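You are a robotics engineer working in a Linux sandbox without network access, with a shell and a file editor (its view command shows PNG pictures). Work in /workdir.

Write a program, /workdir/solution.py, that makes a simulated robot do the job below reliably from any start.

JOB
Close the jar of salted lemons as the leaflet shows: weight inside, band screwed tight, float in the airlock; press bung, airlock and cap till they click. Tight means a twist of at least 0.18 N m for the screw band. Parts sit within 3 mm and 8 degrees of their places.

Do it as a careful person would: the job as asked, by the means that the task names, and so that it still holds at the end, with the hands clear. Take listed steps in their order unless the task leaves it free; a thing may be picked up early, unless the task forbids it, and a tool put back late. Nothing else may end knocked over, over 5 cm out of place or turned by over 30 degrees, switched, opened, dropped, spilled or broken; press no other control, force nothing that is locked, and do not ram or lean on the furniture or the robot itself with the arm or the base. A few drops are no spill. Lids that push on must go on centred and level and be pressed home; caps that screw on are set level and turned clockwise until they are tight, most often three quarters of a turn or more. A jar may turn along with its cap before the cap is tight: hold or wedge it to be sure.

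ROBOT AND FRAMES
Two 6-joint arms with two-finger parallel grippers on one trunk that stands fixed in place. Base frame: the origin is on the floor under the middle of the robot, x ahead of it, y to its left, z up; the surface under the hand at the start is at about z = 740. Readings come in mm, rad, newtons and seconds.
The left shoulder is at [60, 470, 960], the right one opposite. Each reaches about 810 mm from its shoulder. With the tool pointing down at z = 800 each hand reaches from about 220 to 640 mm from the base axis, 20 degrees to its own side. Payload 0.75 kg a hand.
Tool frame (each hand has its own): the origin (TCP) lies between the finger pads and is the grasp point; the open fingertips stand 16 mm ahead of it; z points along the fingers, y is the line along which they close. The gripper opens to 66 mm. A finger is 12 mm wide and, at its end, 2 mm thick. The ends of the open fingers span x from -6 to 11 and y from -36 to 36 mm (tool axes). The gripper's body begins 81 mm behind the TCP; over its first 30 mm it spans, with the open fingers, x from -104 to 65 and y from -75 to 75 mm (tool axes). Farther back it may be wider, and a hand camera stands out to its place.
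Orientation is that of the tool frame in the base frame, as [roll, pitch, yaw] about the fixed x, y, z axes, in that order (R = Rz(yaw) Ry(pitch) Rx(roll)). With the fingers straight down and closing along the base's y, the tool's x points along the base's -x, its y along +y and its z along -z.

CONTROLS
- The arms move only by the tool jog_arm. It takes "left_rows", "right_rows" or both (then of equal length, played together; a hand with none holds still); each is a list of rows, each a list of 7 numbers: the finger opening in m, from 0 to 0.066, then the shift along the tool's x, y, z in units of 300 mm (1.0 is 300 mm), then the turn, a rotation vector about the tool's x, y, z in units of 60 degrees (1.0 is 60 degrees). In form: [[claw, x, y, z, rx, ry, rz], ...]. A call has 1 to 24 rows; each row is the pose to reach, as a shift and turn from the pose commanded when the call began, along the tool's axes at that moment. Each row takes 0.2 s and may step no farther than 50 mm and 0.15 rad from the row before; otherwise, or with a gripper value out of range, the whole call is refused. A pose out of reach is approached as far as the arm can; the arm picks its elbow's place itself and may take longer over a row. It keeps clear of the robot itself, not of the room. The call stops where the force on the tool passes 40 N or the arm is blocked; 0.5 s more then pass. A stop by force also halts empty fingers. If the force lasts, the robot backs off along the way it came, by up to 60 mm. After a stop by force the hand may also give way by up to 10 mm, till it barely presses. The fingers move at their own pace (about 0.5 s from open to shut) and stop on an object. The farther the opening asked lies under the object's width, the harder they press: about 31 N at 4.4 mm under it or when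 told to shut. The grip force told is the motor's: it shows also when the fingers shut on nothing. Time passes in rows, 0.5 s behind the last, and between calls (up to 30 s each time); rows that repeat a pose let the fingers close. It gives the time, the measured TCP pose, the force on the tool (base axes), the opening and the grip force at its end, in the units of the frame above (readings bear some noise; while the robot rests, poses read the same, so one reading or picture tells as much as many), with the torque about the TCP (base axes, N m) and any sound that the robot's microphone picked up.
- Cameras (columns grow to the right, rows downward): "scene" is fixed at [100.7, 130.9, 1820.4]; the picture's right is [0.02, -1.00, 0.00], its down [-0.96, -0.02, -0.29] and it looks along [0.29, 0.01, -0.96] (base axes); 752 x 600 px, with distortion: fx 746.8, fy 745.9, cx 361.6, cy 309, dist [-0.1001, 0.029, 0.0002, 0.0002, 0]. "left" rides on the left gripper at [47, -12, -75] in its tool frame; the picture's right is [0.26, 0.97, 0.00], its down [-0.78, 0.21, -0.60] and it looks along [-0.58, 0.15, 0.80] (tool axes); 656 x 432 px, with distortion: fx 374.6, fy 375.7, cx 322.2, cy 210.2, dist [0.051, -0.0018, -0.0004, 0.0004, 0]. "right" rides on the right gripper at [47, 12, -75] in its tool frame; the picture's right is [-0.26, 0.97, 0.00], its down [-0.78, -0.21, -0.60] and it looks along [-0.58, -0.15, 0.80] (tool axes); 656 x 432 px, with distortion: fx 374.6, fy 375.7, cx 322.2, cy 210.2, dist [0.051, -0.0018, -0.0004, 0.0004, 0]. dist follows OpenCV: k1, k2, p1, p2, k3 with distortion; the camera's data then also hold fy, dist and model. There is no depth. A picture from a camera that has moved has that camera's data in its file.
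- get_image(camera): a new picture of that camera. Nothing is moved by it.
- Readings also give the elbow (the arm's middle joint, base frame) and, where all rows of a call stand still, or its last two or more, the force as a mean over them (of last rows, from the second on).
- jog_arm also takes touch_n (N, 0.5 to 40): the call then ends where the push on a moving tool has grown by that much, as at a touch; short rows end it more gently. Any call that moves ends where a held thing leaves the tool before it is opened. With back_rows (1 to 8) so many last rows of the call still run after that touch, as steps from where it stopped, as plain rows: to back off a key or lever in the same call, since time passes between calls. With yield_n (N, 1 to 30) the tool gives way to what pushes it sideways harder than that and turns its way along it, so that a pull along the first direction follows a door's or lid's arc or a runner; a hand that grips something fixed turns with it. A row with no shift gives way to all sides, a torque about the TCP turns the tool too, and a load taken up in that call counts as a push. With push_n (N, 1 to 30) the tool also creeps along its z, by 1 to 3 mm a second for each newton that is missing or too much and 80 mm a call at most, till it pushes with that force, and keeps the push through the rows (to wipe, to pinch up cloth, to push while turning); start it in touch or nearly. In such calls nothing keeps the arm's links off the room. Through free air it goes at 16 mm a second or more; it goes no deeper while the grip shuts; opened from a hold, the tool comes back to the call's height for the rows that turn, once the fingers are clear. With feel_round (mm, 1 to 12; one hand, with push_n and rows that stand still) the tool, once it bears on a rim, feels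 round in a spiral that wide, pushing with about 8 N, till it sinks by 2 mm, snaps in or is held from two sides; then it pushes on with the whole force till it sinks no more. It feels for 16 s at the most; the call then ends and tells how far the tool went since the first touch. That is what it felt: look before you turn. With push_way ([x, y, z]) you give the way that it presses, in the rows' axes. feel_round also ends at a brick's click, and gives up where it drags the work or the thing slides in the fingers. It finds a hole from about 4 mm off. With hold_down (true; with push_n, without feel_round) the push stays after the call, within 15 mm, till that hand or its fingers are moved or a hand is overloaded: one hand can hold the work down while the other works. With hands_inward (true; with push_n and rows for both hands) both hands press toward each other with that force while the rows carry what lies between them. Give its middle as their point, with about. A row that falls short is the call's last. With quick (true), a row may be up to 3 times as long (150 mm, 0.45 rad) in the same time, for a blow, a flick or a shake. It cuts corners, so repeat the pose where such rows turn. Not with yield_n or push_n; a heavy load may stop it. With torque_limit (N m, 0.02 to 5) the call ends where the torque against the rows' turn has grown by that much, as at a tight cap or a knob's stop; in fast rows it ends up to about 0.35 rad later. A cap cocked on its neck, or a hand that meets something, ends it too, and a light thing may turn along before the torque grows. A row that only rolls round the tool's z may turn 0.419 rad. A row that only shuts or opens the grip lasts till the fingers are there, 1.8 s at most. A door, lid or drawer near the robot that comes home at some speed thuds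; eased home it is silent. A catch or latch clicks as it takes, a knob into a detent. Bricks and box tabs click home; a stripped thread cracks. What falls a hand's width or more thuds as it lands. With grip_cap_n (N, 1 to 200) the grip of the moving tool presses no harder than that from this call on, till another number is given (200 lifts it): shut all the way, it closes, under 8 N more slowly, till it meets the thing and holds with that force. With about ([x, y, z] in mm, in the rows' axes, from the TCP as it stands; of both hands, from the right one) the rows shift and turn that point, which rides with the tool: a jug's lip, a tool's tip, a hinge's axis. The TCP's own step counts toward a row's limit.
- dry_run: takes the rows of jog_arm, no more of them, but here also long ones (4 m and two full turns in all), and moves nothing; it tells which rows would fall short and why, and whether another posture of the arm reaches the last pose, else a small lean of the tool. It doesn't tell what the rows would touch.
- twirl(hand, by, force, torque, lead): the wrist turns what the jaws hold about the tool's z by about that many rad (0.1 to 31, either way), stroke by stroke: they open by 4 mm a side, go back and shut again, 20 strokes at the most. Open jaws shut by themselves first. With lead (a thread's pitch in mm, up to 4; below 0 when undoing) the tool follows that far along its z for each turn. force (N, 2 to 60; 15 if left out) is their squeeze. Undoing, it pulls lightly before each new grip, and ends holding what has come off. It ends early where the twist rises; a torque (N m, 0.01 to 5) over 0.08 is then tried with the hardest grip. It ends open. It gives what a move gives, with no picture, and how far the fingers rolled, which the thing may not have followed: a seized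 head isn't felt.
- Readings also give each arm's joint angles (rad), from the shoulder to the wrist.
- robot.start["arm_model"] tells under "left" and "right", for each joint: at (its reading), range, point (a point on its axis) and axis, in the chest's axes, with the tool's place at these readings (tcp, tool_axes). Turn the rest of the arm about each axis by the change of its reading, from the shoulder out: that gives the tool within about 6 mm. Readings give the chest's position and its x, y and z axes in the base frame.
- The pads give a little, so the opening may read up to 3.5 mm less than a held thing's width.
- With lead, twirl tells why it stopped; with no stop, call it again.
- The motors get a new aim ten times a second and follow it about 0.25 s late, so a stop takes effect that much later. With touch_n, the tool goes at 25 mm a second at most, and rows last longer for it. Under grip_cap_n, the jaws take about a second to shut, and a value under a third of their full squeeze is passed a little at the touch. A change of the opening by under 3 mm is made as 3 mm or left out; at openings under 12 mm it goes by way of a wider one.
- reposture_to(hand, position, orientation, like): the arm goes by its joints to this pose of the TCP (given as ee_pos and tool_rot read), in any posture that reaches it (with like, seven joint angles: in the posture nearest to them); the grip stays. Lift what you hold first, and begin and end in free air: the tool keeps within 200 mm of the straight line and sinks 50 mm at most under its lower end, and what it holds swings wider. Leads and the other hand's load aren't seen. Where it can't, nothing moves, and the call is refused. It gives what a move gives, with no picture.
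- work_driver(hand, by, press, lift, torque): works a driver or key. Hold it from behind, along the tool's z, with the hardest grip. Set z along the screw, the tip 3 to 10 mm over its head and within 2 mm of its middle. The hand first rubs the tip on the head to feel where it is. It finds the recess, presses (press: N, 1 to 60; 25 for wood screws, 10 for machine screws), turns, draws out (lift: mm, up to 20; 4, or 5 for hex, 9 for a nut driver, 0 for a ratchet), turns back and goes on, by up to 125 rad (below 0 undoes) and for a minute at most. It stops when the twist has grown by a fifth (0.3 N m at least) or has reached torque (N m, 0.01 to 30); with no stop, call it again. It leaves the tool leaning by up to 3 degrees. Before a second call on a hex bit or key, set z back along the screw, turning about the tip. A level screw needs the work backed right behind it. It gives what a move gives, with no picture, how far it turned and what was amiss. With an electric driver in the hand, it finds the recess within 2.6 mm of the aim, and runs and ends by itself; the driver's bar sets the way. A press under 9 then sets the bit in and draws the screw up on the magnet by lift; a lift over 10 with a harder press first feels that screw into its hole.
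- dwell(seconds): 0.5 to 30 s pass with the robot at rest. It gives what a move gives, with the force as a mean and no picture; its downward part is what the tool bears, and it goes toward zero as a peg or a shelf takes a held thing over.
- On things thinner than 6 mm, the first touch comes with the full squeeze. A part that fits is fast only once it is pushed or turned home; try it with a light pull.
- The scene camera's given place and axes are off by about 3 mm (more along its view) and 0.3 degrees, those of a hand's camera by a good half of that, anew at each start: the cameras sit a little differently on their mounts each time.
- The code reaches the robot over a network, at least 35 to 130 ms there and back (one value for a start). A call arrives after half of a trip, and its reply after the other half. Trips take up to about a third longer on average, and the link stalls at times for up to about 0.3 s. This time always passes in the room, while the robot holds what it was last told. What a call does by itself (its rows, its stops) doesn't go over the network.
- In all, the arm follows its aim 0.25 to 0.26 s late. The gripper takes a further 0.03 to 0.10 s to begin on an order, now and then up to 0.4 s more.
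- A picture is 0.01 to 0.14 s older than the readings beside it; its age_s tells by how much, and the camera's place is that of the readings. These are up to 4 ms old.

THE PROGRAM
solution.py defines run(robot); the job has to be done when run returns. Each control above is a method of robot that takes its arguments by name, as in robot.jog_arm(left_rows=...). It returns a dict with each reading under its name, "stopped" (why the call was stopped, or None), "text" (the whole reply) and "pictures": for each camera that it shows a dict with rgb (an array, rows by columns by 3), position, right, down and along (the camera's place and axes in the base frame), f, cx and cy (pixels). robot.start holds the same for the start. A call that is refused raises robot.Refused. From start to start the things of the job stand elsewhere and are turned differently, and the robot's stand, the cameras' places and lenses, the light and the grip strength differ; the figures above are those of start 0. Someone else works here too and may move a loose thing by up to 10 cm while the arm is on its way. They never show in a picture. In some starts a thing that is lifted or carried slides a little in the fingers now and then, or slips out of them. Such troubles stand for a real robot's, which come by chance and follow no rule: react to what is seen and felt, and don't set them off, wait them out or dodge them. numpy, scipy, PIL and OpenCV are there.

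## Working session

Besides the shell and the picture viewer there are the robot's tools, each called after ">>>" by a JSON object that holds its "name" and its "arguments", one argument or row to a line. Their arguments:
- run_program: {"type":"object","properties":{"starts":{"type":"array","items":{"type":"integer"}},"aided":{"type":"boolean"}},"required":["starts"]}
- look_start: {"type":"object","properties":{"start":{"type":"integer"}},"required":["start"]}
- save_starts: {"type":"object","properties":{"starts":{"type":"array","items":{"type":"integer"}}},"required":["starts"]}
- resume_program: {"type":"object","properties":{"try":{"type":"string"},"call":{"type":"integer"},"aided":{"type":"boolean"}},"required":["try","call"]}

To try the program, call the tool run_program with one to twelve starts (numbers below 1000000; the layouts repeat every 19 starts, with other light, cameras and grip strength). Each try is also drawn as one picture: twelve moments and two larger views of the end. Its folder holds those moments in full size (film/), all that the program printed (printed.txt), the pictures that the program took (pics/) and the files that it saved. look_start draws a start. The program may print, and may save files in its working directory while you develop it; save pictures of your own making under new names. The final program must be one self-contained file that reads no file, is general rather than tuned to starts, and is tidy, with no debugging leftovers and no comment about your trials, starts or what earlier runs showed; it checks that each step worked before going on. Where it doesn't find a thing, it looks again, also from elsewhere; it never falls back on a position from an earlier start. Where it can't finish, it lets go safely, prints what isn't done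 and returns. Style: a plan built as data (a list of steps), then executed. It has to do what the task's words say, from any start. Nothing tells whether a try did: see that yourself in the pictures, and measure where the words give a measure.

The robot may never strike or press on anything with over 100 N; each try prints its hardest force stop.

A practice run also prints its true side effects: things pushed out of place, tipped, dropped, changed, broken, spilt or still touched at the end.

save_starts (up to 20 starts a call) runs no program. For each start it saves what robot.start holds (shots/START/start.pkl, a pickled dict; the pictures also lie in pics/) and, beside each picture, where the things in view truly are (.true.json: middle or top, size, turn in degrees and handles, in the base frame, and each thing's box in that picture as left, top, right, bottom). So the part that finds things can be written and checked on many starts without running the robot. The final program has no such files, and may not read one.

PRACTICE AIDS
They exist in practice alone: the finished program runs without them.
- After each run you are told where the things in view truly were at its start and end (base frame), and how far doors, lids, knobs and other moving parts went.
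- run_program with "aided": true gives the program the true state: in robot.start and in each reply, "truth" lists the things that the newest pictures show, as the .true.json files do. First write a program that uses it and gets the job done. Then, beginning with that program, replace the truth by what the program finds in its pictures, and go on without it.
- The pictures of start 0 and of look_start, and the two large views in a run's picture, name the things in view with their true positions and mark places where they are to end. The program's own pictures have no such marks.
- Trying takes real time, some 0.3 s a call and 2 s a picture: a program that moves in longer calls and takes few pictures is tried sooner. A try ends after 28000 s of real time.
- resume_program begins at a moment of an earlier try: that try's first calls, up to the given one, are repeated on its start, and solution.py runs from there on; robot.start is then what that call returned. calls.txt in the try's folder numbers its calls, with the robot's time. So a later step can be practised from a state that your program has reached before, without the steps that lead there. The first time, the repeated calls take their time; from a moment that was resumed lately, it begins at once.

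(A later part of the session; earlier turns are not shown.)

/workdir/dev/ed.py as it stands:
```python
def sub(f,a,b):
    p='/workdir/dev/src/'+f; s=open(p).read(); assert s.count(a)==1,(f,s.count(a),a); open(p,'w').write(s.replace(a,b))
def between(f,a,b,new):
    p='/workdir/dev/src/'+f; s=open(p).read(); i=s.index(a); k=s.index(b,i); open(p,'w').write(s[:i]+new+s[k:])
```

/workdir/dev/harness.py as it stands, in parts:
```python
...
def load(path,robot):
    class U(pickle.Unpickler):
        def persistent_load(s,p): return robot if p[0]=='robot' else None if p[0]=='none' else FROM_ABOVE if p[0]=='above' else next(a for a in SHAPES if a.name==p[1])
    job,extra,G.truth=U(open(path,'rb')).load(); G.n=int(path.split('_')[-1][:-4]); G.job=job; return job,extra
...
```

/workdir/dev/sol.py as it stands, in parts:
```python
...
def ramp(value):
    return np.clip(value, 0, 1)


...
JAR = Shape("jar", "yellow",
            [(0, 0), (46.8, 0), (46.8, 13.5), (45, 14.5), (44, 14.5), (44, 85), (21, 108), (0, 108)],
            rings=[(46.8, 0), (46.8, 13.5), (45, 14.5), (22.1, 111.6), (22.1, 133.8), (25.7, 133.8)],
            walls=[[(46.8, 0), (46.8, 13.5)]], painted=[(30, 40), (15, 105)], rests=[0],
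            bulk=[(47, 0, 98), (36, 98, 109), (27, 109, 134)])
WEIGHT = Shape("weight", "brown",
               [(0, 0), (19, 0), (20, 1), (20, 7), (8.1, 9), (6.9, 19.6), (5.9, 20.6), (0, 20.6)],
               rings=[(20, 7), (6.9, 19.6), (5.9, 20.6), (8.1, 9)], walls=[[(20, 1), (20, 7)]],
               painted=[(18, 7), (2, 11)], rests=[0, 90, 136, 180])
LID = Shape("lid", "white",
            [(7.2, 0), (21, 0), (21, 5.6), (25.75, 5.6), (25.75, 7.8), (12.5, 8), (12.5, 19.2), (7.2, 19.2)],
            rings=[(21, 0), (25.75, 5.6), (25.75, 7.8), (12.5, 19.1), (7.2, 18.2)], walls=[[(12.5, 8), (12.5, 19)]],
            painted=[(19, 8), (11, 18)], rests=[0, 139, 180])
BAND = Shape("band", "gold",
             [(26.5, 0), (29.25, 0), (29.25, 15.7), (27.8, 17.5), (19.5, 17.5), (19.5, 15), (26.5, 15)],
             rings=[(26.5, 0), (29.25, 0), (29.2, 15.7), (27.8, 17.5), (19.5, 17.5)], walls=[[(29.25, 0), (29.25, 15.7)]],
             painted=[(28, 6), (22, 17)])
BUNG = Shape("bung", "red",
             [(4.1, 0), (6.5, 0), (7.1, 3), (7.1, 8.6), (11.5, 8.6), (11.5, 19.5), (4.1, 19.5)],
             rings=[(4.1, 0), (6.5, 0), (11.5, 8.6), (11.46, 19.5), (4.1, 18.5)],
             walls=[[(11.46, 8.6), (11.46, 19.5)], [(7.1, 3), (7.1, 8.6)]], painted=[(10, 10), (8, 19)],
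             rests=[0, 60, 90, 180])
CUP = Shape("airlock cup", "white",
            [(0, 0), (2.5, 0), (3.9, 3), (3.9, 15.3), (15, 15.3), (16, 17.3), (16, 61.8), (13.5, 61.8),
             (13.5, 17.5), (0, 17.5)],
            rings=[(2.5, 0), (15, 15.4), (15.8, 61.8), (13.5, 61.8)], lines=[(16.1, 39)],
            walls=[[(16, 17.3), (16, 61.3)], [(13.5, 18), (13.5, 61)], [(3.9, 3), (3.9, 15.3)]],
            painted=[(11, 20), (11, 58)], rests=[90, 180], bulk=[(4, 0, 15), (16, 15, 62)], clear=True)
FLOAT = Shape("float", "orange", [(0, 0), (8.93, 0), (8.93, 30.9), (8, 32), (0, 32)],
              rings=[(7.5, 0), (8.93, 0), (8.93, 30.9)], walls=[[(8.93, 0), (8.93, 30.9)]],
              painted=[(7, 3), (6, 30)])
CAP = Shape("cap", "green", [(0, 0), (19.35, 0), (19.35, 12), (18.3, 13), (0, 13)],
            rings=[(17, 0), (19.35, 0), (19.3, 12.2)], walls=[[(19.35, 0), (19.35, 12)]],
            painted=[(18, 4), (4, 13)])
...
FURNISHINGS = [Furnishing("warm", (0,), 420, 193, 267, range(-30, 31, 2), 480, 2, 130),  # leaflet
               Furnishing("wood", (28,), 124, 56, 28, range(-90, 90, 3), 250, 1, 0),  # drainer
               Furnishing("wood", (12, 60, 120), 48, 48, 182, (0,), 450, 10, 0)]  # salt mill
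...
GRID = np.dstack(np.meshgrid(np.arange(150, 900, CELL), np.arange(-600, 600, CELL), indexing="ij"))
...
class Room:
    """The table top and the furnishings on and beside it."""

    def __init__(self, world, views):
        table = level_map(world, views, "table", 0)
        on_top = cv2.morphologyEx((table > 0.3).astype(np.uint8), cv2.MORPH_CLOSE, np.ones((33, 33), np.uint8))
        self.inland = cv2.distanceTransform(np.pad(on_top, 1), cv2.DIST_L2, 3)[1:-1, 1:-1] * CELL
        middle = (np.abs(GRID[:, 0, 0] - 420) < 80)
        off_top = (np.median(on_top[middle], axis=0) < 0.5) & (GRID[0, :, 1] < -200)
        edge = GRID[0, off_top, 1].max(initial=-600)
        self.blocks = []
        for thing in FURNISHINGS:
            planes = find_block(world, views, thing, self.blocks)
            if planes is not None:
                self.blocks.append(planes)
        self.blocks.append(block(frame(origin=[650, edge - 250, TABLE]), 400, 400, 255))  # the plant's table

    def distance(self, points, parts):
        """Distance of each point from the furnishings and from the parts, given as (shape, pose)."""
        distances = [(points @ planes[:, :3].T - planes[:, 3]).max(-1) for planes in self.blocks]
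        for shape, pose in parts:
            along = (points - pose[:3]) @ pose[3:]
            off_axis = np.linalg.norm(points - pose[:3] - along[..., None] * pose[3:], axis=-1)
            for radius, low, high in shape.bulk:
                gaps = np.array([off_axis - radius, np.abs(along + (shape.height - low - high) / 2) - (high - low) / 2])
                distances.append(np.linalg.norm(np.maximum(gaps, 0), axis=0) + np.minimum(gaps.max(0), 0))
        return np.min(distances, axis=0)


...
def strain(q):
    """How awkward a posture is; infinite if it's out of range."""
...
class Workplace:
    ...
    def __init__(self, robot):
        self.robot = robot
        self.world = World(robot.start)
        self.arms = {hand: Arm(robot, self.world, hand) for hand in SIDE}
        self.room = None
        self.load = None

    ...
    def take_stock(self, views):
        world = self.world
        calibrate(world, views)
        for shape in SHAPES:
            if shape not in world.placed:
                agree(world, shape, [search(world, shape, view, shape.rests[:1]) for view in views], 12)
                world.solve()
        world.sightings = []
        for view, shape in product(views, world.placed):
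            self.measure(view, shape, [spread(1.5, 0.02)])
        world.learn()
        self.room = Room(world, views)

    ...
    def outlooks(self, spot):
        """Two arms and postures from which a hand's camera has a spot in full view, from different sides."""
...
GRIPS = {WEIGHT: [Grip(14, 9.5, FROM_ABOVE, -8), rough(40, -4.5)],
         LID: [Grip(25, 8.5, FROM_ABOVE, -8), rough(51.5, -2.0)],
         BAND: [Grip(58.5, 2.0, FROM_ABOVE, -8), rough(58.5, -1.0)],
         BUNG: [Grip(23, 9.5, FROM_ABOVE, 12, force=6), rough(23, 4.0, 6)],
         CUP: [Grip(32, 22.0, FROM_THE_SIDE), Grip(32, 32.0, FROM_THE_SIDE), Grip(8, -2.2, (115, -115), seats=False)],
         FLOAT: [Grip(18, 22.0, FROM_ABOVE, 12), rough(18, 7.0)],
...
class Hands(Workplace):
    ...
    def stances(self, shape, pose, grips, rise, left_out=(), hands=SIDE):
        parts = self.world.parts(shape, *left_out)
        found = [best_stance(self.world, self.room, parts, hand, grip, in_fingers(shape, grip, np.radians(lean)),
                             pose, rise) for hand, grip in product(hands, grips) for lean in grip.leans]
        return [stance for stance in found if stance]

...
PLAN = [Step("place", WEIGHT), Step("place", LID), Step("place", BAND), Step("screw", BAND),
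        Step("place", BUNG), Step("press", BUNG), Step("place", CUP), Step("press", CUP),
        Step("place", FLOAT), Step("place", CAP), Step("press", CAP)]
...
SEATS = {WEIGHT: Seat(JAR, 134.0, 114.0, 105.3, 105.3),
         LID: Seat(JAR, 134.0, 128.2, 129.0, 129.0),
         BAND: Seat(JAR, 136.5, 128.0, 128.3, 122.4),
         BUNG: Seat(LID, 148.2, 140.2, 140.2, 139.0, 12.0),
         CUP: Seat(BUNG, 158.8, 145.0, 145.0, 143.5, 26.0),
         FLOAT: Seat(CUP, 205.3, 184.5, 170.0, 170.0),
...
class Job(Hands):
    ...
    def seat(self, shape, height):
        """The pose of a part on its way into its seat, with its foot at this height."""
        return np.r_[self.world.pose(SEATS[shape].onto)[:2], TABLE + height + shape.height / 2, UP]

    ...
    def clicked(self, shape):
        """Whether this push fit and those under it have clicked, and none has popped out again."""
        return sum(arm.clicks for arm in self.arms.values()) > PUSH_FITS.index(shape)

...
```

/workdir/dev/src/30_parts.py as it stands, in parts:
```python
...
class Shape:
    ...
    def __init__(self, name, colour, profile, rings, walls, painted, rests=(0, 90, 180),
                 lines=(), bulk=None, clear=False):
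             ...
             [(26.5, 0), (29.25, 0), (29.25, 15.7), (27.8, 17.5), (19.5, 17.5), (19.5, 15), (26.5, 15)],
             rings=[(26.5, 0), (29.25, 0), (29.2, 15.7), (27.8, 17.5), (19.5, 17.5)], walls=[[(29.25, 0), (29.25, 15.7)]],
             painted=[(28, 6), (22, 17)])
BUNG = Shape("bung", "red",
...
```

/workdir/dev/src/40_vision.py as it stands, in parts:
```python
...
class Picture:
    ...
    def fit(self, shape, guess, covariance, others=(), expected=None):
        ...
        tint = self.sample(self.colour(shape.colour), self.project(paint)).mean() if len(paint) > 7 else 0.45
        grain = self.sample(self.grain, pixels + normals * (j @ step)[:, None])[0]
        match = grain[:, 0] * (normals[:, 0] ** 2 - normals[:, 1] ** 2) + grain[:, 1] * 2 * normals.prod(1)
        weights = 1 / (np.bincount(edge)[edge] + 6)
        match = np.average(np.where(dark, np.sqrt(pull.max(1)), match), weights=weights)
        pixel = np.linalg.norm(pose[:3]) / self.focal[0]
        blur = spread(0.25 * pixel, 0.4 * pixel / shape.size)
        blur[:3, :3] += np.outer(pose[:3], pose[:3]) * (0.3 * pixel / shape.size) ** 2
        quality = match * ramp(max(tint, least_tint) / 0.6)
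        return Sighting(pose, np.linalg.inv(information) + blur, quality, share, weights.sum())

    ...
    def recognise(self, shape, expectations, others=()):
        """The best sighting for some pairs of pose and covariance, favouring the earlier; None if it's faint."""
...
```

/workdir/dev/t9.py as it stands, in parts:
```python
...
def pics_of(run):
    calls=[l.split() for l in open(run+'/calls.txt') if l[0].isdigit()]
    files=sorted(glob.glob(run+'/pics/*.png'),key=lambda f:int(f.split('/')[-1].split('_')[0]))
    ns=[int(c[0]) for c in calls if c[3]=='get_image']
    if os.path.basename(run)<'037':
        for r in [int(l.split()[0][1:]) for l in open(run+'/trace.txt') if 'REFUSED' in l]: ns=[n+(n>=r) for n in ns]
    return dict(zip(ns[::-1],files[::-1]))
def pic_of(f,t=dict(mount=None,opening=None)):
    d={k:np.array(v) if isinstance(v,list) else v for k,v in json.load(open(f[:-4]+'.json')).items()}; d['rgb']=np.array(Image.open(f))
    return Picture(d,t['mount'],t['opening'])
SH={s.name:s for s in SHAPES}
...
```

```bash
cd /workdir && cat dev/src/85_job.py; cat dev/wrapper.py dev/harness.py dev/sum.sh dev/build.py dev/ed.py
```

```text
# ---------------------------------------------------------------- the job

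Step = namedtuple("Step", "action shape")
PLAN = [Step("place", WEIGHT), Step("place", LID), Step("place", BAND), Step("screw", BAND),
        Step("place", BUNG), Step("press", BUNG), Step("place", CUP), Step("press", CUP),
        Step("place", FLOAT), Step("place", CAP), Step("press", CAP)]
ATTEMPTS = 8

# Heights of a part's foot over the table: where it can first touch on its way down, where the fingers
# leave it, where it then rests, and where it ends. Fingertips that press it home stand a span apart.
Seat = namedtuple("Seat", "onto entry leave rest home span", defaults=[None])
SEATS = {WEIGHT: Seat(JAR, 134.0, 114.0, 105.3, 105.3),
         LID: Seat(JAR, 134.0, 128.2, 129.0, 129.0),
         BAND: Seat(JAR, 136.5, 128.0, 128.3, 122.4),
         BUNG: Seat(LID, 148.2, 140.2, 140.2, 139.0, 12.0),
         CUP: Seat(BUNG, 158.8, 145.0, 145.0, 143.5, 26.0),
         FLOAT: Seat(CUP, 205.3, 184.5, 170.0, 170.0),
         CAP: Seat(CUP, 205.3, 197.0, 197.5, 196.0, 20.0)}
LOOSE = (WEIGHT, FLOAT)  # these have play in their seats, and drop the last bit
PUSH_FITS = (BUNG, CUP, CAP)
SLEEVES = (BAND,)  # these go over a rim with little to spare
PITCH, THREAD = 5.0, 10.0  # of the band's thread, and about how far it turns
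TWIST = 0.27  # N m beyond the arm's friction at which the band counts as tight


class Job(Hands):
    """The steps of the plan. The stack holds the parts on the jar, with the height of each one's foot."""

    def __init__(self, robot):
        super().__init__(robot)
        self.stack = {JAR: 0.0}
        self.done = set()
        self.tried = []  # the holds that have been used: part, hand and lean
        self.turned = 0.0
        self.friction = 0.3  # N m that the arm reads while the band turns freely

    def seat(self, shape, height):
        """The pose of a part on its way into its seat, with its foot at this height."""
        return np.r_[self.world.pose(SEATS[shape].onto)[:2], TABLE + height + shape.height / 2, UP]

    def pin(self, shape, height):
        """Notes that a part sits on the jar."""
        self.stack[shape] = height
        play = 3.0 if shape in LOOSE else 1.0
        self.world.place(shape, self.seat(shape, height), play * np.repeat([0.5, 0.005], 3), SEATS[shape].onto)

    def unpin(self, shape):
        self.stack.pop(shape, None)
        self.done.discard(Step("place", shape))

    def landmarks(self, *left_out):
        """The parts of the stack that can be seen, the plainest first."""
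        shapes = (BAND, CUP, LID, JAR, BUNG) if LID in self.stack else (JAR, WEIGHT)
        return [shape for shape in shapes if shape in self.stack and shape not in left_out]

    def jostle(self):
        """Allows for the jar having been pushed a little."""
        self.world.unsettle(list(self.stack), [1.5, 1.5, 0, 0, 0, 0])

    def find_jar(self):
        if any(shape not in self.world.placed for shape in self.stack):
            for shape in self.stack:
                self.world.remove(shape)
            self.seek(JAR)
            for shape, height in list(self.stack.items())[1:]:
                self.pin(shape, height)

    def check_jar(self, arm, tool, q):
        """Measures the jar from near a tool pose, and forgets its place if it isn't there."""
        for posture in self.vantages(arm, tool, q, self.landmarks()[:2], 0.45):
            self.travel(arm, posture)
            for _ in range(2):
                arm.move(raised(arm.tool, -3))
                if not self.inspect(arm, self.landmarks(), 2.0)[1]:
                    break
            else:
                return
        self.world.remove(JAR)
        raise Setback("the jar isn't where it was")

    # ------------------------------------------------------------ placing

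    def fetch(self, shape):
        """Picks up a part, by way of a better place if need be. Returns the stance for seating it."""
        seat = SEATS[shape]
        target, rise = self.seat(shape, seat.leave), seat.entry - seat.leave + 35
        grips = [grip for grip in GRIPS[shape] if grip.seats]
        puts = self.stances(shape, target, grips, rise, self.stack)

        def onward(pose):
            return best_transfer(self.stances(shape, pose, grips, 40), puts)[0]

        for _ in range(5):
            if self.load:
                for put in self.stances_as_held(target, rise, self.stack):
                    if put.cost < BLOCKED and put.grip.seats and self.load.uses < 2:
                        self.load = self.load._replace(uses=self.load.uses + 1)
                        return put
                self.set_down(onward)
            if shape not in self.world.placed:
                self.seek(shape)
            pose = self.world.pose(shape)
            beneath = self.landmarks() if pose[2] > TABLE + 80 else []
            takes = [take._replace(cost=take.cost + sum(tried[:2] == (shape, take.hand) and abs(tried[2] - take.lean) < 0.2
                                                        for tried in self.tried))
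                     for take in self.stances(shape, pose, GRIPS[shape], 40, beneath and self.stack)]
            cost, take, _ = best_transfer(takes, puts)
            if not takes:
                self.world.remove(shape)
                raise Setback(f"the {shape.name} is out of reach")
            take = take if cost < BLOCKED else min(takes, key=lambda option: (option.cost > BLOCKED, effort(option)))
            self.tried.append((shape, take.hand, take.lean))
            self.pick(shape, take, beneath)
        raise Setback(f"no hold on the {shape.name} suits its seat")

    def insert(self, shape, put):
        """Brings the load over its seat and lowers it in, trying again a little aside if it lands on the rim.

        A sleeve is hooked over the near side of the rim first, and then levelled.
        """
        arm, seat = self.load.arm, SEATS[shape]
        inward = unit((shoulder(arm.hand) - self.world.pose(JAR)[:3]) * [1, 1, 0])
        across = np.cross(UP, inward)

        def goal(height, shift=0.0, tilt=0.0):
            pose = self.seat(shape, height)
            return swing(tilt * across, shape.point(pose, 0), shift) @ self.holding_at(put, pose)

        def come_close():
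            arm.move(goal(seat.entry + 20))
            arm.move(goal(seat.entry + 8))
            view, seen = self.inspect(arm, self.landmarks())
            self.measure_load(view)
            return seen

        self.take_turn(arm.hand)
        for attempt, offset in enumerate([(0, 0), (0, 0), (1.2, 0), (-0.6, 1), (-0.6, -1), (0, 0)]):
            if not attempt or not come_close():
                self.check_jar(arm, goal(seat.entry + 30), put.q)
                self.travel(arm, arm.nearest(goal(seat.entry + 30), put.q))
                come_close()
            aside = offset @ np.array([inward, across])
            if shape in SLEEVES:
                hook = 3 / shape.radius
                arm.home_in(goal(seat.entry + 5, aside + 2.2 * inward, hook), 0.7)
                arm.move(goal(seat.entry - 0.5, aside + 2.2 * inward, hook), 3)
                arm.move(goal(seat.entry - 2.5, aside - inward, 0.8 * hook), 1.5)
                arm.lower(goal(seat.entry - 6, aside - 0.5 * inward))
            else:
                arm.home_in(goal(seat.entry + 3, aside), 0.7)
                arm.lower(goal(seat.entry - 6, aside))
            self.measure_load(self.look(arm.hand))
            pose = carry_pose(arm.tool, self.load.pose)
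            if shape.point(pose, 0)[2] + shape.radius * np.hypot(*pose[3:5]) / 2 < TABLE + seat.entry - 2.5:
                if shape in LOOSE:
                    arm.home_in(goal(seat.leave), 0.8)
                else:
                    arm.lower(goal(seat.leave))
                return
            self.jostle()
        arm.move(goal(seat.entry + 20))
        self.set_down()
        raise Setback(f"the {shape.name} doesn't go in")

    def check_seat(self, arm, shape, low, high):
        """Checks that a part sits centred and level on the jar, with its foot between two heights."""
        world, askew = self.world, None
        self.jostle()
        self.pin(shape, (low + high) / 2)
        arm.grip(OPEN)
        for posture in self.vantages(arm, arm.tool, arm.q, [shape], 0.55 if shape is WEIGHT else 0.7):
            self.travel(arm, posture)
            view = self.inspect(arm, self.landmarks(shape), 2.0)[0]
            sighting = self.measure(view, shape, [spread(2, 0.05), spread(6, 0.15)])
            if not sighting:
                continue
            pose = carry_pose(world.camera(view)[0], sighting.pose)
            height, aside = pose[2] - TABLE - shape.height / 2, np.linalg.norm((pose - world.pose(JAR))[:2])
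            play = 2 if shape in LOOSE else 1
            if aside < 3 * play and pose[5] > np.cos(np.radians(8 * play)) and low - 6 < height < high + 2 + play:
                self.pin(shape, np.clip(height, low, high))
                world.add(view, shape, sighting)
                world.learn()
                return height, aside, np.degrees(np.arccos(pose[5]))
            askew = pose
            self.pin(shape, (low + high) / 2)
        self.unpin(shape)
        if askew is None:
            world.remove(shape)
            raise Setback(f"the {shape.name} isn't on the jar")
        world.place(shape, askew, [1, 1, 1, 0.03, 0.03, 0.03], JAR)
        raise Setback(f"the {shape.name} sits askew")

    def place(self, shape):
        """Puts a part in its seat; one that pushes on is pressed as far as the grip allows."""
        seat = SEATS[shape]
        try:
            put = self.fetch(shape)
        except Lost:
            # It may have slipped out of the fingers right over its seat.
            arm, q = min(self.outlooks(self.seat(shape, seat.rest)[:3]), key=lambda outlook: strain(outlook[1]))
            self.travel(self.take_turn(arm.hand), q)
        else:
            arm = self.load.arm
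            self.insert(shape, put)
            if shape in PUSH_FITS:
                self.push(arm, shape, self.seat(shape, seat.home)[:3], min(22, 2 * put.grip.force))
            self.let_go(self.load, 30)
        self.check_seat(arm, shape, seat.home if shape in PUSH_FITS else seat.rest, seat.rest)

    # ------------------------------------------------------------ pressing

    def clicked(self, shape):
        """Whether this push fit and those under it have clicked, and none has popped out again."""
        return sum(arm.clicks for arm in self.arms.values()) > PUSH_FITS.index(shape)

    def push(self, arm, shape, point, most):
        """Presses a point of a part down harder and harder until it clicks."""
        for force in np.arange(most, 7, -4)[::-1]:
            if self.clicked(shape) or arm.press(arm.tool, force, point)["stopped"]:
                break

    def press(self, shape):
        """Presses on the top of a part with the fingertips until it clicks."""
        seat, world = SEATS[shape], self.world
        stances = self.stances(shape, world.pose(shape), [Grip(seat.span, shape.height, FROM_ABOVE)], 30, self.stack)
        if not stances:
            raise Setback(f"the {shape.name} is out of reach")
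        stance = min(stances, key=lambda option: option.cost + (option.lean / 0.3) ** 2)
        arm = self.take_turn(stance.hand)
        axes, corner = tool_axes(stance.heading, stance.lean), FINGERTIP + [5 * np.sign(stance.lean), 0, 0]

        def goal(height):
            return frame(axes, shape.point(world.pose(shape), shape.height + height) - axes @ corner)

        arm.grip(OPEN)
        self.check_jar(arm, goal(25), stance.q)
        self.travel(arm, arm.nearest(goal(30), stance.q))
        arm.grip(seat.span)
        arm.move(goal(15))
        arm.home_in(goal(4), 1.0)
        arm.move(goal(-1), 2)
        self.push(arm, shape, carry(arm.tool, corner), 34)
        arm.move(raised(arm.tool, 25))
        self.check_seat(arm, shape, seat.home, seat.rest)
        if not self.clicked(shape):
            raise Setback(f"the {shape.name} hasn't clicked")

    # ------------------------------------------------------------ screwing

    def turning_range(self, arm, tool, q, pivot, way):
        """How far a hand can go round the upright through the pivot, to 0.1 rad, and the posture there."""
        parts = self.world.parts(*self.stack)
        for count in range(70):
            tool = swing(0.1 * way * UP, pivot) @ tool
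            pair = [arm.nearest(raised(tool, height), q) for height in (0, 35)]
            if (any(ahead is None or strain(ahead) > 4 for ahead in pair) or np.abs(pair[0] - q).max() > 0.3
                    or clearance(self.room, parts, arm.hand, pair[0], self.world, OPEN) < 8):
                break
            q = pair[0]
        return 0.1 * count, q

    def turning_stance(self, shape):
        """The stance from which a hand can best turn a part on the jar clockwise."""
        pose, options = self.world.pose(shape), []
        for stance in self.stances(shape, pose, GRIPS[shape], 35, self.stack):
            arm, tool = self.arms[stance.hand], grasp(shape, pose, stance)
            (back, q), (ahead, _) = (self.turning_range(arm, tool, stance.q, pose[:3], way) for way in (1, -1))
            options.append(stance._replace(cost=stance.cost + (stance.lean / 0.5) ** 2 + 2 / (back + ahead + 0.01),
                                           heading=stance.heading + back, q=q))
        if not options:
            raise Setback(f"the {shape.name} is out of reach")
        return min(options, key=lambda option: option.cost)

    def twist(self, arm, pivot):
        """Turns clockwise bit by bit, pressing the jar down so that it stays, until the twist rises or the arm ends.

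        Returns the angle and the greatest torque that was read.
        """
        start, path, torques = arm.tool, [arm.q], [0.0]
        for angle in np.arange(0.1, self.turning_range(arm, start, arm.q, pivot, -1)[0] + 0.05, 0.1):
            path.append(arm.nearest(swing(-angle * UP, pivot, -angle * PITCH / 2 / np.pi * UP) @ start, path[-1]))
            if path[-1] is None:
                path.pop()
                break
        push = np.clip(10 + 2 * (self.turned - THREAD - 1), 10, 18)
        aims = [aim + arm.give(q, -push * UP, pivot) for aim, q in zip(arm.aims(path), path)]
        arm.play(aims[:1] * 2)
        for first in range(1, len(aims), 2):
            reply = arm.play(aims[first:first + 2])
            torques.append(reply[arm.hand + "_torque"][2])
            drift = carry(arm.tool @ inverse(start), pivot) - pivot
            if reply["stopped"] or torques[-1] > self.friction + TWIST or np.hypot(*drift[:2]) > 5:
                break
        change = arm.tool[:3, :3] @ start[:3, :3].T
        return (0.3 - np.arctan2(change[1, 0], change[0, 0])) % (2 * np.pi) - 0.3, max(torques)

    def screw(self, shape):
        """Turns the band stroke by stroke until it is down and has twice withstood the twist."""
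        seat, stance, withstood = SEATS[shape], self.turning_stance(shape), 0
        while withstood < 2:
            if self.turned > 2.5 * THREAD:
                raise Setback(f"the {shape.name} doesn't get tight")
            load = self.take_hold(shape, stance, [LID])
            angle, torque = self.twist(load.arm, self.world.pose(shape)[:3])
            if torque > self.friction + TWIST:
                withstood = withstood + 1 if angle < 0.5 else 1
            else:
                withstood = 0
                self.friction = min(self.friction, torque) if angle > 0.8 else self.friction
            self.turned += max(angle, 0.2)
            self.jostle()
            self.pin(shape, max(seat.home, self.stack[shape] - angle * PITCH / 2 / np.pi))
            self.let_go(load, 25)
        self.check_seat(load.arm, shape, seat.home, seat.home)

    # ------------------------------------------------------------ working through the plan

    def recover(self):
        """Opens the hands that carry nothing and lifts both clear."""
        if self.load and not self.holds(self.load):
            self.load = None
        for arm in self.arms.values():
            if not self.carried(arm) and arm.opening == 0:
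                arm.aim = arm.q + joint_lag(arm.hand, arm.q)[0]
                arm.grip(min(OPEN, arm.width + 12))
            if arm.tool[2, 3] < TABLE + 260:
                arm.move(self.world.tool(arm.hand, self.above(arm, arm.q, 70)))

    def work(self):
        """Carries out the first step that isn't done, until none is left."""
        self.survey()
        attempts = Counter()
        while self.undone():
            step = self.undone()[0]
            attempts[step] += 1
            try:
                if attempts[step] > 1:
                    self.recover()
                self.find_jar()
                getattr(self, step.action)(step.shape)
                self.done.add(step)
            except Setback as setback:
                print(f"{step.action} the {step.shape.name}: {setback}")
                if attempts[step] == ATTEMPTS:
                    raise

    def undone(self):
        return [step for step in PLAN if not (self.clicked(step.shape) if step.action == "press" else step in self.done)]

    def withdraw(self):
        """Sets down what is still held and takes the hands clear."""
        self.recover()
        if self.load:
            self.set_down()
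        for arm in self.arms.values():
            self.park(arm)


def run(robot):
    job = Job(robot)
    for task in (job.work, job.withdraw):
        try:
            task()
        except (Setback, robot.Refused) as failure:
            print(f"Giving up: {failure}")
    for step in job.undone():
        print(f"Not done: {step.action} the {step.shape.name}")
import sys; sys.path.insert(0,'/workdir/dev')
from harness import traced
def run(robot): traced(robot)
"""dev only: traces a Job, saves its state for resuming, draws overlays"""
import sys, os, pickle, time, glob, traceback, builtins; sys.path.insert(0,'/workdir/dev')
import sol; from sol import *
np.set_printoptions(precision=1,suppress=True,linewidth=200)
NAMES={'jar':'lemon jar','weight':'brown weight','lid':'white jar lid','float':'orange float','band':'screw band','bung':'red bung','airlock cup':'airlock cup','cap':'green airlock cap'}
class G: n=0; truth={}; job=None; tiles=[]; tracks=[]; log=[]; f=None; brief=[]
def log(*a):
    if G.f is None: G.f=open('trace.txt','w')
    print('#%d'%G.n,*a,file=G.f,flush=True)
def both(*a): log('!!',*a); print('#%d'%G.n,*a)
class Proxy:
    def __init__(s,r): s.r=r; s.start=r.start; s.Refused=r.Refused; s.note(r.start)
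    def note(s,r):
        for t in r.get('truth') or []:
            old=G.truth.get(t['name']); G.truth[t['name']]=t
            held=G.job and G.job.load and NAMES[G.job.load.shape.name]
            if old and 'centre' in t and t['name']!=held:
                d=np.subtract(t['centre'],old['centre'])
                if np.abs(d).max()>3: log('TRUE-MOVE',t['name'],old['centre'],'->',t['centre'])
    def __getattr__(s,k):
        f=getattr(s.r,k)
        def g(**kw):
            G.n+=1
            try: r=f(**kw)
            except s.r.Refused as e: G.n-=1; log(k,'REFUSED',e); raise
            s.note(r); G.last=r
            extra=[l for l in r.get('text','').split('\n') if l and not l.startswith(('time_s','left_','right_','chest','truth','left joints','right joints','stopped in','stops so far')) and k!='get_image']
            if r.get('stopped') or extra: log('EVENT',k,(r.get('stopped') or '').replace('; the commanded pose is now the measured one',''),[e[:160] for e in extra])
            return r
        return g
def wrap_(cls,name,after=None,before=None):
    f=getattr(cls,name)
    def g(*a,**k):
        if before: before(*a,**k)
        r=f(*a,**k)
        if after: after(r,*a,**k)
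        return r
    setattr(cls,name,staticmethod(g) if isinstance(cls.__dict__.get(name),staticmethod) else g)
def on_rec(r,pic,shape,exps,others=()):
    if not G.job or G.job.room is None: return
    exp,cov=exps[0]
    G.tracks.append(dict(n=G.n,shape=shape.name,exp=exp,cov=cov,exps=exps,squash=shape.squash,others=[(a.name,b) for a,b in others],mount=pic.mount,opening=pic.opening,r=r and tuple(r)))
    R=pic.mount[:3,:3] if pic.mount is not None else np.eye(3)
    if r: log('  see %s q%.2f sh%.2f d'%(shape.name,r.quality,r.shown),R@(r.pose-exp)[:3],'tilt',np.degrees(R@(r.pose-exp)[3:]),'rng %d'%np.linalg.norm(r.pose[:3]))
    else: log('  see %s NONE'%shape.name)
wrap_(Picture,'recognise',on_rec)
wrap_(Arm,'move',lambda r,arm,goal,*a,**k: log('    move z%.1f off'%(carry(goal,FINGERTIP)[2]-TABLE),r,'F',np.array(arm.reply[arm.hand+'_ft_force'])))
wrap_(Arm,"lower",lambda r,arm,goal: log("    lower short %.1f"%r))
wrap_(Arm,'press',lambda r,arm,goal,f,pt: log('    press %d dz %.1f'%(f,(arm.tool-goal)[2,3]),'F',np.array(arm.reply[arm.hand+'_ft_force'])))
wrap_(Arm,'grip',lambda r,arm,w,**k: w<1 and log('  grip width %.1f'%arm.width))
wrap_(Workplace,'travel',lambda r,job,arm,q: log('  travel %s gap %.0f'%(arm.hand,r),q))
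wrap_(Arm,'read',lambda r,arm,rep: G.log.append(dict(n=G.n,hand=arm.hand,aim=getattr(arm,'aim',None),q=arm.q,F=rep[arm.hand+'_ft_force'],M=rep[arm.hand+'_torque'],w=arm.width,stopped=rep.get('stopped'),held=G.job and G.job.load and G.job.load[0].name)))
def show(st): return st and '%s c%.1f w%d lean %d head %d open %d q%s'%(st.hand,st.cost,st.grip.width,round(np.degrees(st.lean)),round(np.degrees(st.heading)),st.opening,st.q)
def cmp_truth(job):
    log('  est-truth',*['%s%s'%(sh.name[-4:],p[:3]-G.truth[NAMES[sh.name]]['centre']) for sh,p in job.world.parts() if NAMES[sh.name] in G.truth])
INIT=Job.__init__
wrap_(Job,'__init__',lambda r,job,robot: setattr(G,'job',job))
wrap_(Workplace,'survey',lambda r,job: (cmp_truth(job),log('SURVEY',len(job.room.blocks),'blocks; missing',[s.name for s in SHAPES if s not in job.world.placed])))
wrap_(Workplace,'seek',lambda r,job,sh: log('FOUND',sh.name,job.world.pose(sh),G.truth.get(NAMES[sh.name],{}).get('centre')),lambda job,sh: log('SEEK',sh.name))
wrap_(Hands,'take_hold',None,lambda job,sh,st,*a: log(' take',sh.name,show(st)))
wrap_(Hands,'set_down',lambda r,job,*a: log('SET-DOWN done'),lambda job,*a: log('SET-DOWN',job.load.shape.name))
wrap_(Job,'insert',None,lambda job,sh,st: log(' put',sh.name,show(st)))
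wrap_(Job,'twist',lambda r,job,arm,p: log(' twist %.2f total %.2f M %.2f fr %.2f'%(r[0],job.turned+r[0],r[1],job.friction),G.truth.get('lemon jar',{}).get('yaw'),G.truth.get('lemon jar',{}).get('centre')))
def on_seat(r,job,arm,sh,lo,hi):
    log('SEAT %s height %.1f aside %.1f tilt %.1f'%(sh.name,*r),G.truth.get(NAMES[sh.name],{}).get('centre'))
wrap_(Job,'check_seat',on_seat)
for act in ('place','press','screw'):
    wrap_(Job,act,lambda r,job,sh: cmp_truth(job),lambda job,sh,act=act: (save(job),log('STEP',act,sh.name)))
sol.print=both
class Pk(pickle.Pickler):
    def persistent_id(s,o):
        if isinstance(o,Shape): return ('shape',o.name)
        if isinstance(o,Proxy): return ('robot',)
        if isinstance(o,Picture): return ('none',)
        if o is FROM_ABOVE: return ('above',)
def save(job,**extra):
    Pk(open('state_%d.pkl'%G.n,'wb')).dump((job,extra,G.truth))
def load(path,robot):
    class U(pickle.Unpickler):
        def persistent_load(s,p): return robot if p[0]=='robot' else None if p[0]=='none' else FROM_ABOVE if p[0]=='above' else next(a for a in SHAPES if a.name==p[1])
    job,extra,G.truth=U(open(path,'rb')).load(); G.n=int(path.split('_')[-1][:-4]); G.job=job; return job,extra
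def finish():
    pickle.dump(G.tracks,open('tracks.pkl','wb')); pickle.dump(G.log,open('log.pkl','wb'))
def traced(robot,state=None):
    robot=Proxy(robot)
    try:
        if state:
            job,_=load(state,robot); robot.start=pickle.load(open('/workdir/shots/0/start.pkl','rb'))
            Job.survey=lambda s: None; Job.__init__=lambda s,r: None; Job.__new__=lambda c,*a: job
            fresh=object.__new__(Job); INIT(fresh,robot)
            for k,v in fresh.__dict__.items(): job.__dict__.setdefault(k,v)
            for h,a in job.arms.items():
                for k,v in fresh.arms[h].__dict__.items(): a.__dict__.setdefault(k,v)
        sol.run(robot)
    except Exception: both(traceback.format_exc()[-700:])
    finally: finish(); log('END cpu %.0f'%time.process_time())
#!/bin/bash
# compact summary: sum.sh RUNPREFIX
for d in /workdir/runs/$1*; do python - $d <<'P'
import sys,re
d=sys.argv[1]; o=[]
for l in open(d+'/trace.txt'):
    m=re.search(r' put (\w+) ?\w*? (l|r)(?:eft|ight) c([\d.]+).*lean (-?\d+)',l)
    if m: o.append('\n  %s %s%s'%(m[1],m[2],m[4])); ins=1
    elif 'STEP' in l: ins=0
    elif 'lower short' in l and ins: o.append('L%d'%round(float(l.split()[-1])))
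    elif ' press ' in l and 'dz' in l: o.append('p'+l.split()[2])
    elif 'heard' in l: o.append(re.search(r'heard: ([\w, ]+)',l)[1].replace(' ',''))
    elif ' twist ' in l: w=l.split(); o.append('T%s/%s'%(w[2][:3],w[6][1:])+('(%s,yaw%s)'%(w[4],w[9]) if float(w[4])>8.5 else ''))
    elif 'SEAT' in l: w=re.search(r'height (\S+) aside (\S+) tilt (\S+)',l); o.append('S%s/%s/%s'%w.groups())
    elif 'SET-DOWN done' in l: o.append('RELAY')
    elif 'SEEK' in l: o.append('SEEK')
    elif '!!' in l: o.append('!'+l.split()[0]+l.split(':')[-1].strip()[:30]+'!')
    elif 'passed its limit' in l: o.append('FORCE'+l.split()[0])
print(d.split('/')[-1],' '.join(o).replace('\n ','|'))
P
done
import glob,sys
src=''.join(open(f).read() for f in sorted(glob.glob('/workdir/dev/src/[0-9]*.py'))).rstrip()+'\n'
open('/workdir/dev/sol.py','w').write(src)
if 'final' in sys.argv: open('/workdir/solution.py','w').write(src)
def sub(f,a,b):
    p='/workdir/dev/src/'+f; s=open(p).read(); assert s.count(a)==1,(f,s.count(a),a); open(p,'w').write(s.replace(a,b))
def between(f,a,b,new):
    p='/workdir/dev/src/'+f; s=open(p).read(); i=s.index(a); k=s.index(b,i); open(p,'w').write(s[:i]+new+s[k:])
```

```bash
cd /workdir && cat dev/t18.py dev/t9.py dev/t_stock.py dev/droptest.py dev/resume.sh; ls runs | tail -15; du -sh runs; df -h . | tail -1
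```

```text
"""tint statistics of recorded sightings"""
from t9 import *
from collections import defaultdict
D=defaultdict(list)
for run in sorted(sum([glob.glob('/workdir/runs/%s*'%a) for a in sys.argv[1:]],[])):
    P=pics_of(run); T=pickle.load(open(run+'/tracks.pkl','rb')); last=None
    for t in T:
        if not t['r'] or t['n'] not in P: continue
        if last!=t['n']: pic=pic_of(P[t['n']],t); last=t['n']
        sh=shape_of(t); oth=[(SH[a],b) for a,b in t['others']]; pose=t['r'][0]
        paint=carry(sh.facing(pose),sh.paint); paint=paint[pic.shows(paint,oth)]
        tint=pic.sample(pic.colour(sh.colour),pic.project(paint)).mean() if len(paint)>7 else .45
        D[sh.name].append((tint,t['r'][2],run[-11:]+'#%d'%t['n']))
for k,v in D.items():
    v.sort(); a=np.array([x[:2] for x in v]); print(k,len(v),'tint',np.percentile(a[:,0],[0,2,10,50]),'q',np.percentile(a[:,1],[0,2,10,50]),[x[2] for x in v[:2]])
"""big overlay of tracks: run n..."""
from dv import *
import re,glob,json
from PIL import Image
def pics_of(run):
    calls=[l.split() for l in open(run+'/calls.txt') if l[0].isdigit()]
    files=sorted(glob.glob(run+'/pics/*.png'),key=lambda f:int(f.split('/')[-1].split('_')[0]))
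    ns=[int(c[0]) for c in calls if c[3]=='get_image']
    if os.path.basename(run)<'037':
        for r in [int(l.split()[0][1:]) for l in open(run+'/trace.txt') if 'REFUSED' in l]: ns=[n+(n>=r) for n in ns]
    return dict(zip(ns[::-1],files[::-1]))
def pic_of(f,t=dict(mount=None,opening=None)):
    d={k:np.array(v) if isinstance(v,list) else v for k,v in json.load(open(f[:-4]+'.json')).items()}; d['rgb']=np.array(Image.open(f))
    return Picture(d,t['mount'],t['opening'])
SH={s.name:s for s in SHAPES}
def shape_of(t):
    sh=copy(SH[t['shape']]); sh.squash=t.get('squash',np.eye(3)); return sh
def run_of(a):
    a,b=a.split(':') if ':' in a else (a,'*'); return glob.glob('/workdir/runs/%s_start%s'%(a,b))[0]
if __name__=='__main__':
  out=[]; S=440
  for arg in sys.argv[1:]:
    if arg[0]=='r': run=run_of(arg[1:]); P=pics_of(run); T=pickle.load(open(run+'/tracks.pkl','rb')); continue
    if arg[0]=='p':
        im=np.array(Image.open(P[int(arg[1:])])); out.append(cv2.resize(im,(S,int(S*im.shape[0]/im.shape[1])),interpolation=cv2.INTER_AREA)); continue
    for t in T:
      if arg in (str(t['n']),'%d%s'%(t['n'],t['shape'][-3:])):
        pic=pic_of(P[t['n']],t); sh=shape_of(t); oth=[(SH[a],b) for a,b in t['others']]
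        r=pic.track(sh,t['exp'],t['cov'],oth) if not t['r'] or os.environ.get('RE') else Sighting(*(t["r"]+(3,))[:5]); pose=r.pose if r else t['exp']
        u=pic.project(pose[:3]); rr=(sh.size*1.15+4)*pic.focal[0]/pose[2]; k=S/2/rr
        im=cv2.warpAffine(pic.rgb,np.array([[k,0,S/2-k*u[0]],[0,k,S/2-k*u[1]]]),(S,S),flags=cv2.INTER_CUBIC)
        for ps,c in ((t['exp'],(0,255,0)),(pose,(255,0,255))):
          for p in pic.outline(sh,ps,oth)[1]: cv2.circle(im,tuple(np.round(((p-u)*k+S/2)*16).astype(int)),14,c,-1,cv2.LINE_AA,4)
        cv2.putText(im,'#%d %s %s'%(t['n'],sh.name,r and '%.2f'%r.quality),(2,16),0,.6,(255,255,0),2); out.append(im)
  sheet(out,min(len(out),3 if len(out) in(3,5,6,9) else 4),'/workdir/tmp/v.png')
from dv import *
def views_of(s):
    st,L,th=survey(s); job=Job(type('R',(),dict(start=st))); W=job.world; V=[]
    for e in L:
        c=e['cam']; d=e['r']['pictures'][c]
        V.append(View(c,None,Picture(d)) if c=='scene' else View(c,read_joints(e['last'],c),Picture(d,W.mount(c),e['last'][c+'_gripper_width'])))
    return job,V,th
if __name__=='__main__':
  for s in eval(sys.argv[1]):
    job,V,th=views_of(s); t0=time.time(); job.take_stock(V); W=job.world; o=[]
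    for sh in SHAPES:
        if sh not in W.placed: o.append(sh.name[-4:]+' MISSING'); continue
        e=(W.pose(sh)[:3]-th[NAMES[sh]]['centre'])[:2]; o.append('%s (%.0f,%.0f)'%(sh.name[-4:],*e))
    print(s,' '.join(o),len(job.room.blocks),'%.1fs'%(time.time()-t0),flush=True)
    job.robot=None
    for a in job.arms.values(): a.robot=None; a.reply=None
    import harness; harness.Pk(open('/workdir/tmp/job%d.pkl'%s,'wb')).dump((job,{},th))
"""dev: drops the parts upside down, then saves the state"""
from harness import *
def drop_all(robot,shapes,tilt=155):
    robot=Proxy(robot); job=Job(robot); job.survey(); W=job.world
    for sh in shapes:
      for attempt in range(3):
        try:
            if sh not in W.placed: job.park(job.arms['left']); job.park(job.arms['right']); job.look('scene'); W.place_on_table(sh,sh.resting(*(np.array(G.truth[NAMES[sh.name]]['centre'][:2])+(W.pose(JAR)[:2]-G.truth['lemon jar']['centre'][:2])))); W.place(sh,W.pose(sh).copy(),[2,2,.3,.004,.004,.01])
            pose=W.pose(sh).copy()
            takes=[t for t in job.stances(sh,pose,GRIPS[sh],40) if abs(t.lean)>.68 and t.cost<5]
            job.pick(sh,min(takes,key=lambda t:t.cost-3*abs(t.lean)))
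            arm=job.load.arm; best=None
            spots=list(job.free_spots(sh))[:6]; rng=np.random.default_rng(1)
            for z in (50,70,90,110,130,160):
              for _ in range(1500):
                    p=sh.resting(*spots[rng.integers(len(spots))],np.radians(tilt),rng.uniform(0,6.3)); p[2]=TABLE+z
                    for q in W.postures(arm.hand,holding(job.load.pose,p,rng.uniform(0,6.3))):
                        if strain(q)<4 and (best is None or strain(q)<best[0]) and job.gap(arm,q)>8: best=(strain(q),q,p)
              if best: break
            job.travel(arm,best[1]); arm.grip(OPEN); job.load=None; arm.play([arm.aim]*8)
            job.park(arm); job.look('scene'); t=G.truth[NAMES[sh.name]]
            print(sh.name,z,best[2][:2],t['centre'],t.get('tilt'))
            W.place(sh,np.r_[t['centre'],UP],[3,3,3,.1,.1,.1]); break
        except Setback as e: print(sh.name,e); job.recover()
    for sh in shapes: W.remove(sh)
    job.look('scene'); save(job); print('state',G.n); finish()
    return job
#!/bin/bash
# resume.sh RUN N  -> solution.py resumes from that state
printf "import sys; sys.path.insert(0,'/workdir/dev')\nfrom harness import traced\ndef run(robot): traced(robot,'/workdir/runs/$1/state_$2.pkl')\n" > /workdir/solution.py
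036_start64
036_start65
036_start67
037_start58
038_start57
038_start59
038_start65
038_start74
038_start75
038_start77
039_start57
039_start63
040_start57
040_start63
041_start57
2.1G	runs
/dev/vda        252G  3.7G   78G   5% /
```

```bash
cd /workdir/dev && python - <<'E'
from ed import *
sub('40_vision.py',"quality = match * ramp(max(tint, least_tint) / 0.6)","quality = match * ramp(max(tint, min(3 * tint, least_tint)) / 0.6)")
E
python build.py
cat > t19.py <<'E'
"""can an absent part be 'seen' in its seat?"""
from t9 import *
from collections import defaultdict
D=defaultdict(list)
ORDER=[JAR,WEIGHT,LID,BAND,BUNG,CUP,FLOAT,CAP]
def zc(s): return s.height/2+(SEATS[s].home if s is not JAR else 0)
for run in sorted(sum([glob.glob('/workdir/runs/%s*'%a) for a in sys.argv[1:]],[])):
    P=pics_of(run); T=pickle.load(open(run+'/tracks.pkl','rb'))
    seats=[(int(l.split()[0][1:]),l.split(' height')[0].split('SEAT ')[1]) for l in open(run+'/trace.txt') if ' SEAT ' in l]
    for n,name in seats:
        ts=[t for t in T if t['n']==n and t['shape']==name and t['r']]
        if not ts or SH[name] is CAP: continue
        t=ts[-1]; sh=SH[name]; nxt=ORDER[ORDER.index(sh)+1]; pic=pic_of(P[n],t)
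        pose=t['r'][0].copy(); pose[3:]=t['exp'][3:]; exp=pose.copy(); exp[:3]+=pose[3:]*(zc(nxt)-zc(sh))
        oth=[(SH[a],b) for a,b in t['others']]+[(sh,pose)]
        r=pic.recognise(nxt,[(exp,c) for _,c in t['exps']],oth)
        D[nxt.name].append((round(r.quality,2),run[-7:]+'#%d'%n,np.round(r.pose[:3]-exp[:3]).tolist()) if r else None)
for k,v in D.items(): print(k,len(v),[x for x in v if x])
E
python t19.py 036 038
```

```text
lid 10 []
band 10 [(np.float64(0.25), 'start58#96', [1.0, -2.0, 9.0]), (np.float64(0.46), 'start64#103', [7.0, -17.0, 6.0])]
bung 20 []
airlock cup 20 []
float 10 []
cap 9 [(np.float64(0.36), 'start77#502', [-5.0, -15.0, 4.0])]
```

```bash
cd /workdir/dev && (timeout 560 python t_stock.py "range(19,29)" > ../tmp/a.txt 2>&1 & timeout 560 python t_stock.py "range(29,38)" > ../tmp/b.txt 2>&1; wait; cat ../tmp/a.txt ../tmp/b.txt)
```

```text
19 jar (5,1) bung (3,3) cap (6,0) band (7,1) loat (8,1) ight (4,2) lid (8,2)  cup (2,2) 4 11.6s
20 jar (1,0) bung (1,0) cap (-1,0) band (-1,0) loat (-0,-0) ight (1,0) lid (-0,0)  cup (0,0) 3 11.4s
21 jar (0,-0) bung (1,-0) cap (-0,-1) band (-0,-1) loat (0,-1) ight (1,-0) lid (1,-1)  cup (0,-1) 3 12.2s
22 jar (4,0) bung (2,0) cap (4,-2) band (4,-0) loat (3,0) ight (2,1) lid (4,-0)  cup (2,-0) 4 12.2s
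23 jar (-4,2) bung (-5,4) cap (0,3) band (-2,2) loat (-3,3) ight (-1,3) lid (-1,1)  cup (-6,3) 4 12.5s
24 jar (2,-2) bung (2,-1) cap (3,-2) band (2,-2) loat (2,-2) ight (3,-2) lid (3,-2)  cup (2,-2) 4 13.2s
25 jar (1,1) bung (1,1) cap (1,0) band (1,0) loat (0,0) ight (1,1) lid (1,1)  cup (1,-0) 4 13.5s
26 jar (-1,2) bung (-1,2) cap (0,2) band (1,1) loat (-1,2) ight (-0,2) lid (-0,2)  cup (-1,2) 3 12.2s
27 jar (2,3) bung (1,2) cap (2,4) band (2,3) loat (3,3) ight (2,3) lid (3,3)  cup (1,3) 4 12.1s
28 jar (-1,-1) bung (1,-1) cap (1,-2) band (-1,-1) loat (-0,-2) ight (0,-2) lid (-1,-2)  cup (1,-1) 4 12.0s
29 jar (1,-5) bung (1,-4) cap (-3,-6) band (-1,-4) loat (-1,-7) ight (1,-3) lid (-2,-5)  cup (1,-3) 4 11.4s
30 jar (5,0) bung (4,1) cap (4,1) band (5,2) loat (4,0) ight (4,1) lid (5,1)  cup (4,1) 4 12.0s
31 jar (-1,-3) bung (-1,-3) cap (-1,-3) band (-2,-3) loat (-1,-3) ight (-1,-2) lid (-2,-4)  cup (-1,-3) 4 12.8s
32 jar (2,-2) bung (1,-2) cap (2,-1) band (2,-2) loat (2,-2) ight (1,-1) lid (2,-2)  cup (2,-1) 4 12.8s
33 jar (1,0) bung (0,-0) cap (1,-1) band (1,0) loat (2,0) ight (1,0) lid (2,-0)  cup (-0,0) 4 13.7s
34 jar (2,-1) bung (2,-1) cap (2,-1) band (2,-2) loat (2,-1) ight (2,-2) lid (2,-2)  cup (2,-2) 4 13.4s
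35 jar (-4,2) bung (-4,2) cap (-3,1) band (-3,1) loat (-3,2) ight (-4,1) lid (-3,2)  cup (-4,2) 4 13.4s
36 jar (5,3) bung (4,3) cap (5,3) band (4,3) loat (4,4) ight (5,3) lid (5,3)  cup (4,3) 4 12.8s
37 jar (-2,0) bung (-2,0) cap (-3,-0) band (-2,0) loat (-2,-1) ight (-1,0) lid (-2,0)  cup (-3,0) 4 12.6s
```

```bash
cd /workdir/dev && cp -r src old/src_v5 && python - <<'E'
from ed import *
between('60_room.py','    def __init__(self, world, views):','        table = level_map','''    def __init__(self):
        self.blocks = []
        self.inland = np.zeros(GRID.shape[:2])  # distance from the table's edge

    def map_out(self, world, views):
''')
sub('60_room.py','''        self.blocks = []
        for thing in FURNISHINGS:''','''        for thing in FURNISHINGS:''')
sub('60_room.py','return np.min(distances, axis=0)','return np.min([np.full(len(points), 1000.0), *distances], axis=0)')
sub('80_work.py','self.room = None','self.room = Room()')
sub('80_work.py','self.room = Room(world, views)','self.room.map_out(world, views)')
sub('85_job.py','''            takes = [take._replace(cost=take.cost + sum(tried[:2] == (shape, take.hand) and abs(tried[2] - take.lean) < 0.2
                                                        for tried in self.tried))
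                     for take in self.stances(shape, pose, GRIPS[shape], 40, beneath and self.stack)]
''','''            takes = [take._replace(cost=take.cost + repeats(take))
                     for take in self.stances(shape, pose, GRIPS[shape], 40, beneath and self.stack)]
''')
sub('85_job.py','''        for _ in range(5):
            if self.load:''','''        def repeats(take):
            return sum((part, hand) == (shape, take.hand) and abs(lean - take.lean) < 0.2
                       for part, hand, lean in self.tried)

        for _ in range(5):
            if self.load:''')
sub('85_job.py','''            arm, q = min(self.outlooks(self.seat(shape, seat.rest)[:3]), key=lambda outlook: strain(outlook[1]))
''','''            outlooks = self.outlooks(self.seat(shape, seat.rest)[:3])
            if not outlooks:
                raise
            arm, q = outlooks[0]
''')
sub('85_job.py','''        return [step for step in PLAN if not (self.clicked(step.shape) if step.action == "press" else step in self.done)]
''','''        return [step for step in PLAN
                if not (self.clicked(step.shape) if step.action == "press" else step in self.done)]
''')
sub('30_parts.py','''(19.5, 17.5)], walls=[[(29.25, 0), (29.25, 15.7)]],
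             painted''','''(19.5, 17.5)],
             walls=[[(29.25, 0), (29.25, 15.7)]], painted''')
E
sed -i 's/if not G.job or G.job.room is None: return/if not G.job or not G.job.room.blocks: return/' harness.py
python build.py; awk 'length>120' sol.py; cp wrapper.py ../solution.py
```

```text
(no output)
```

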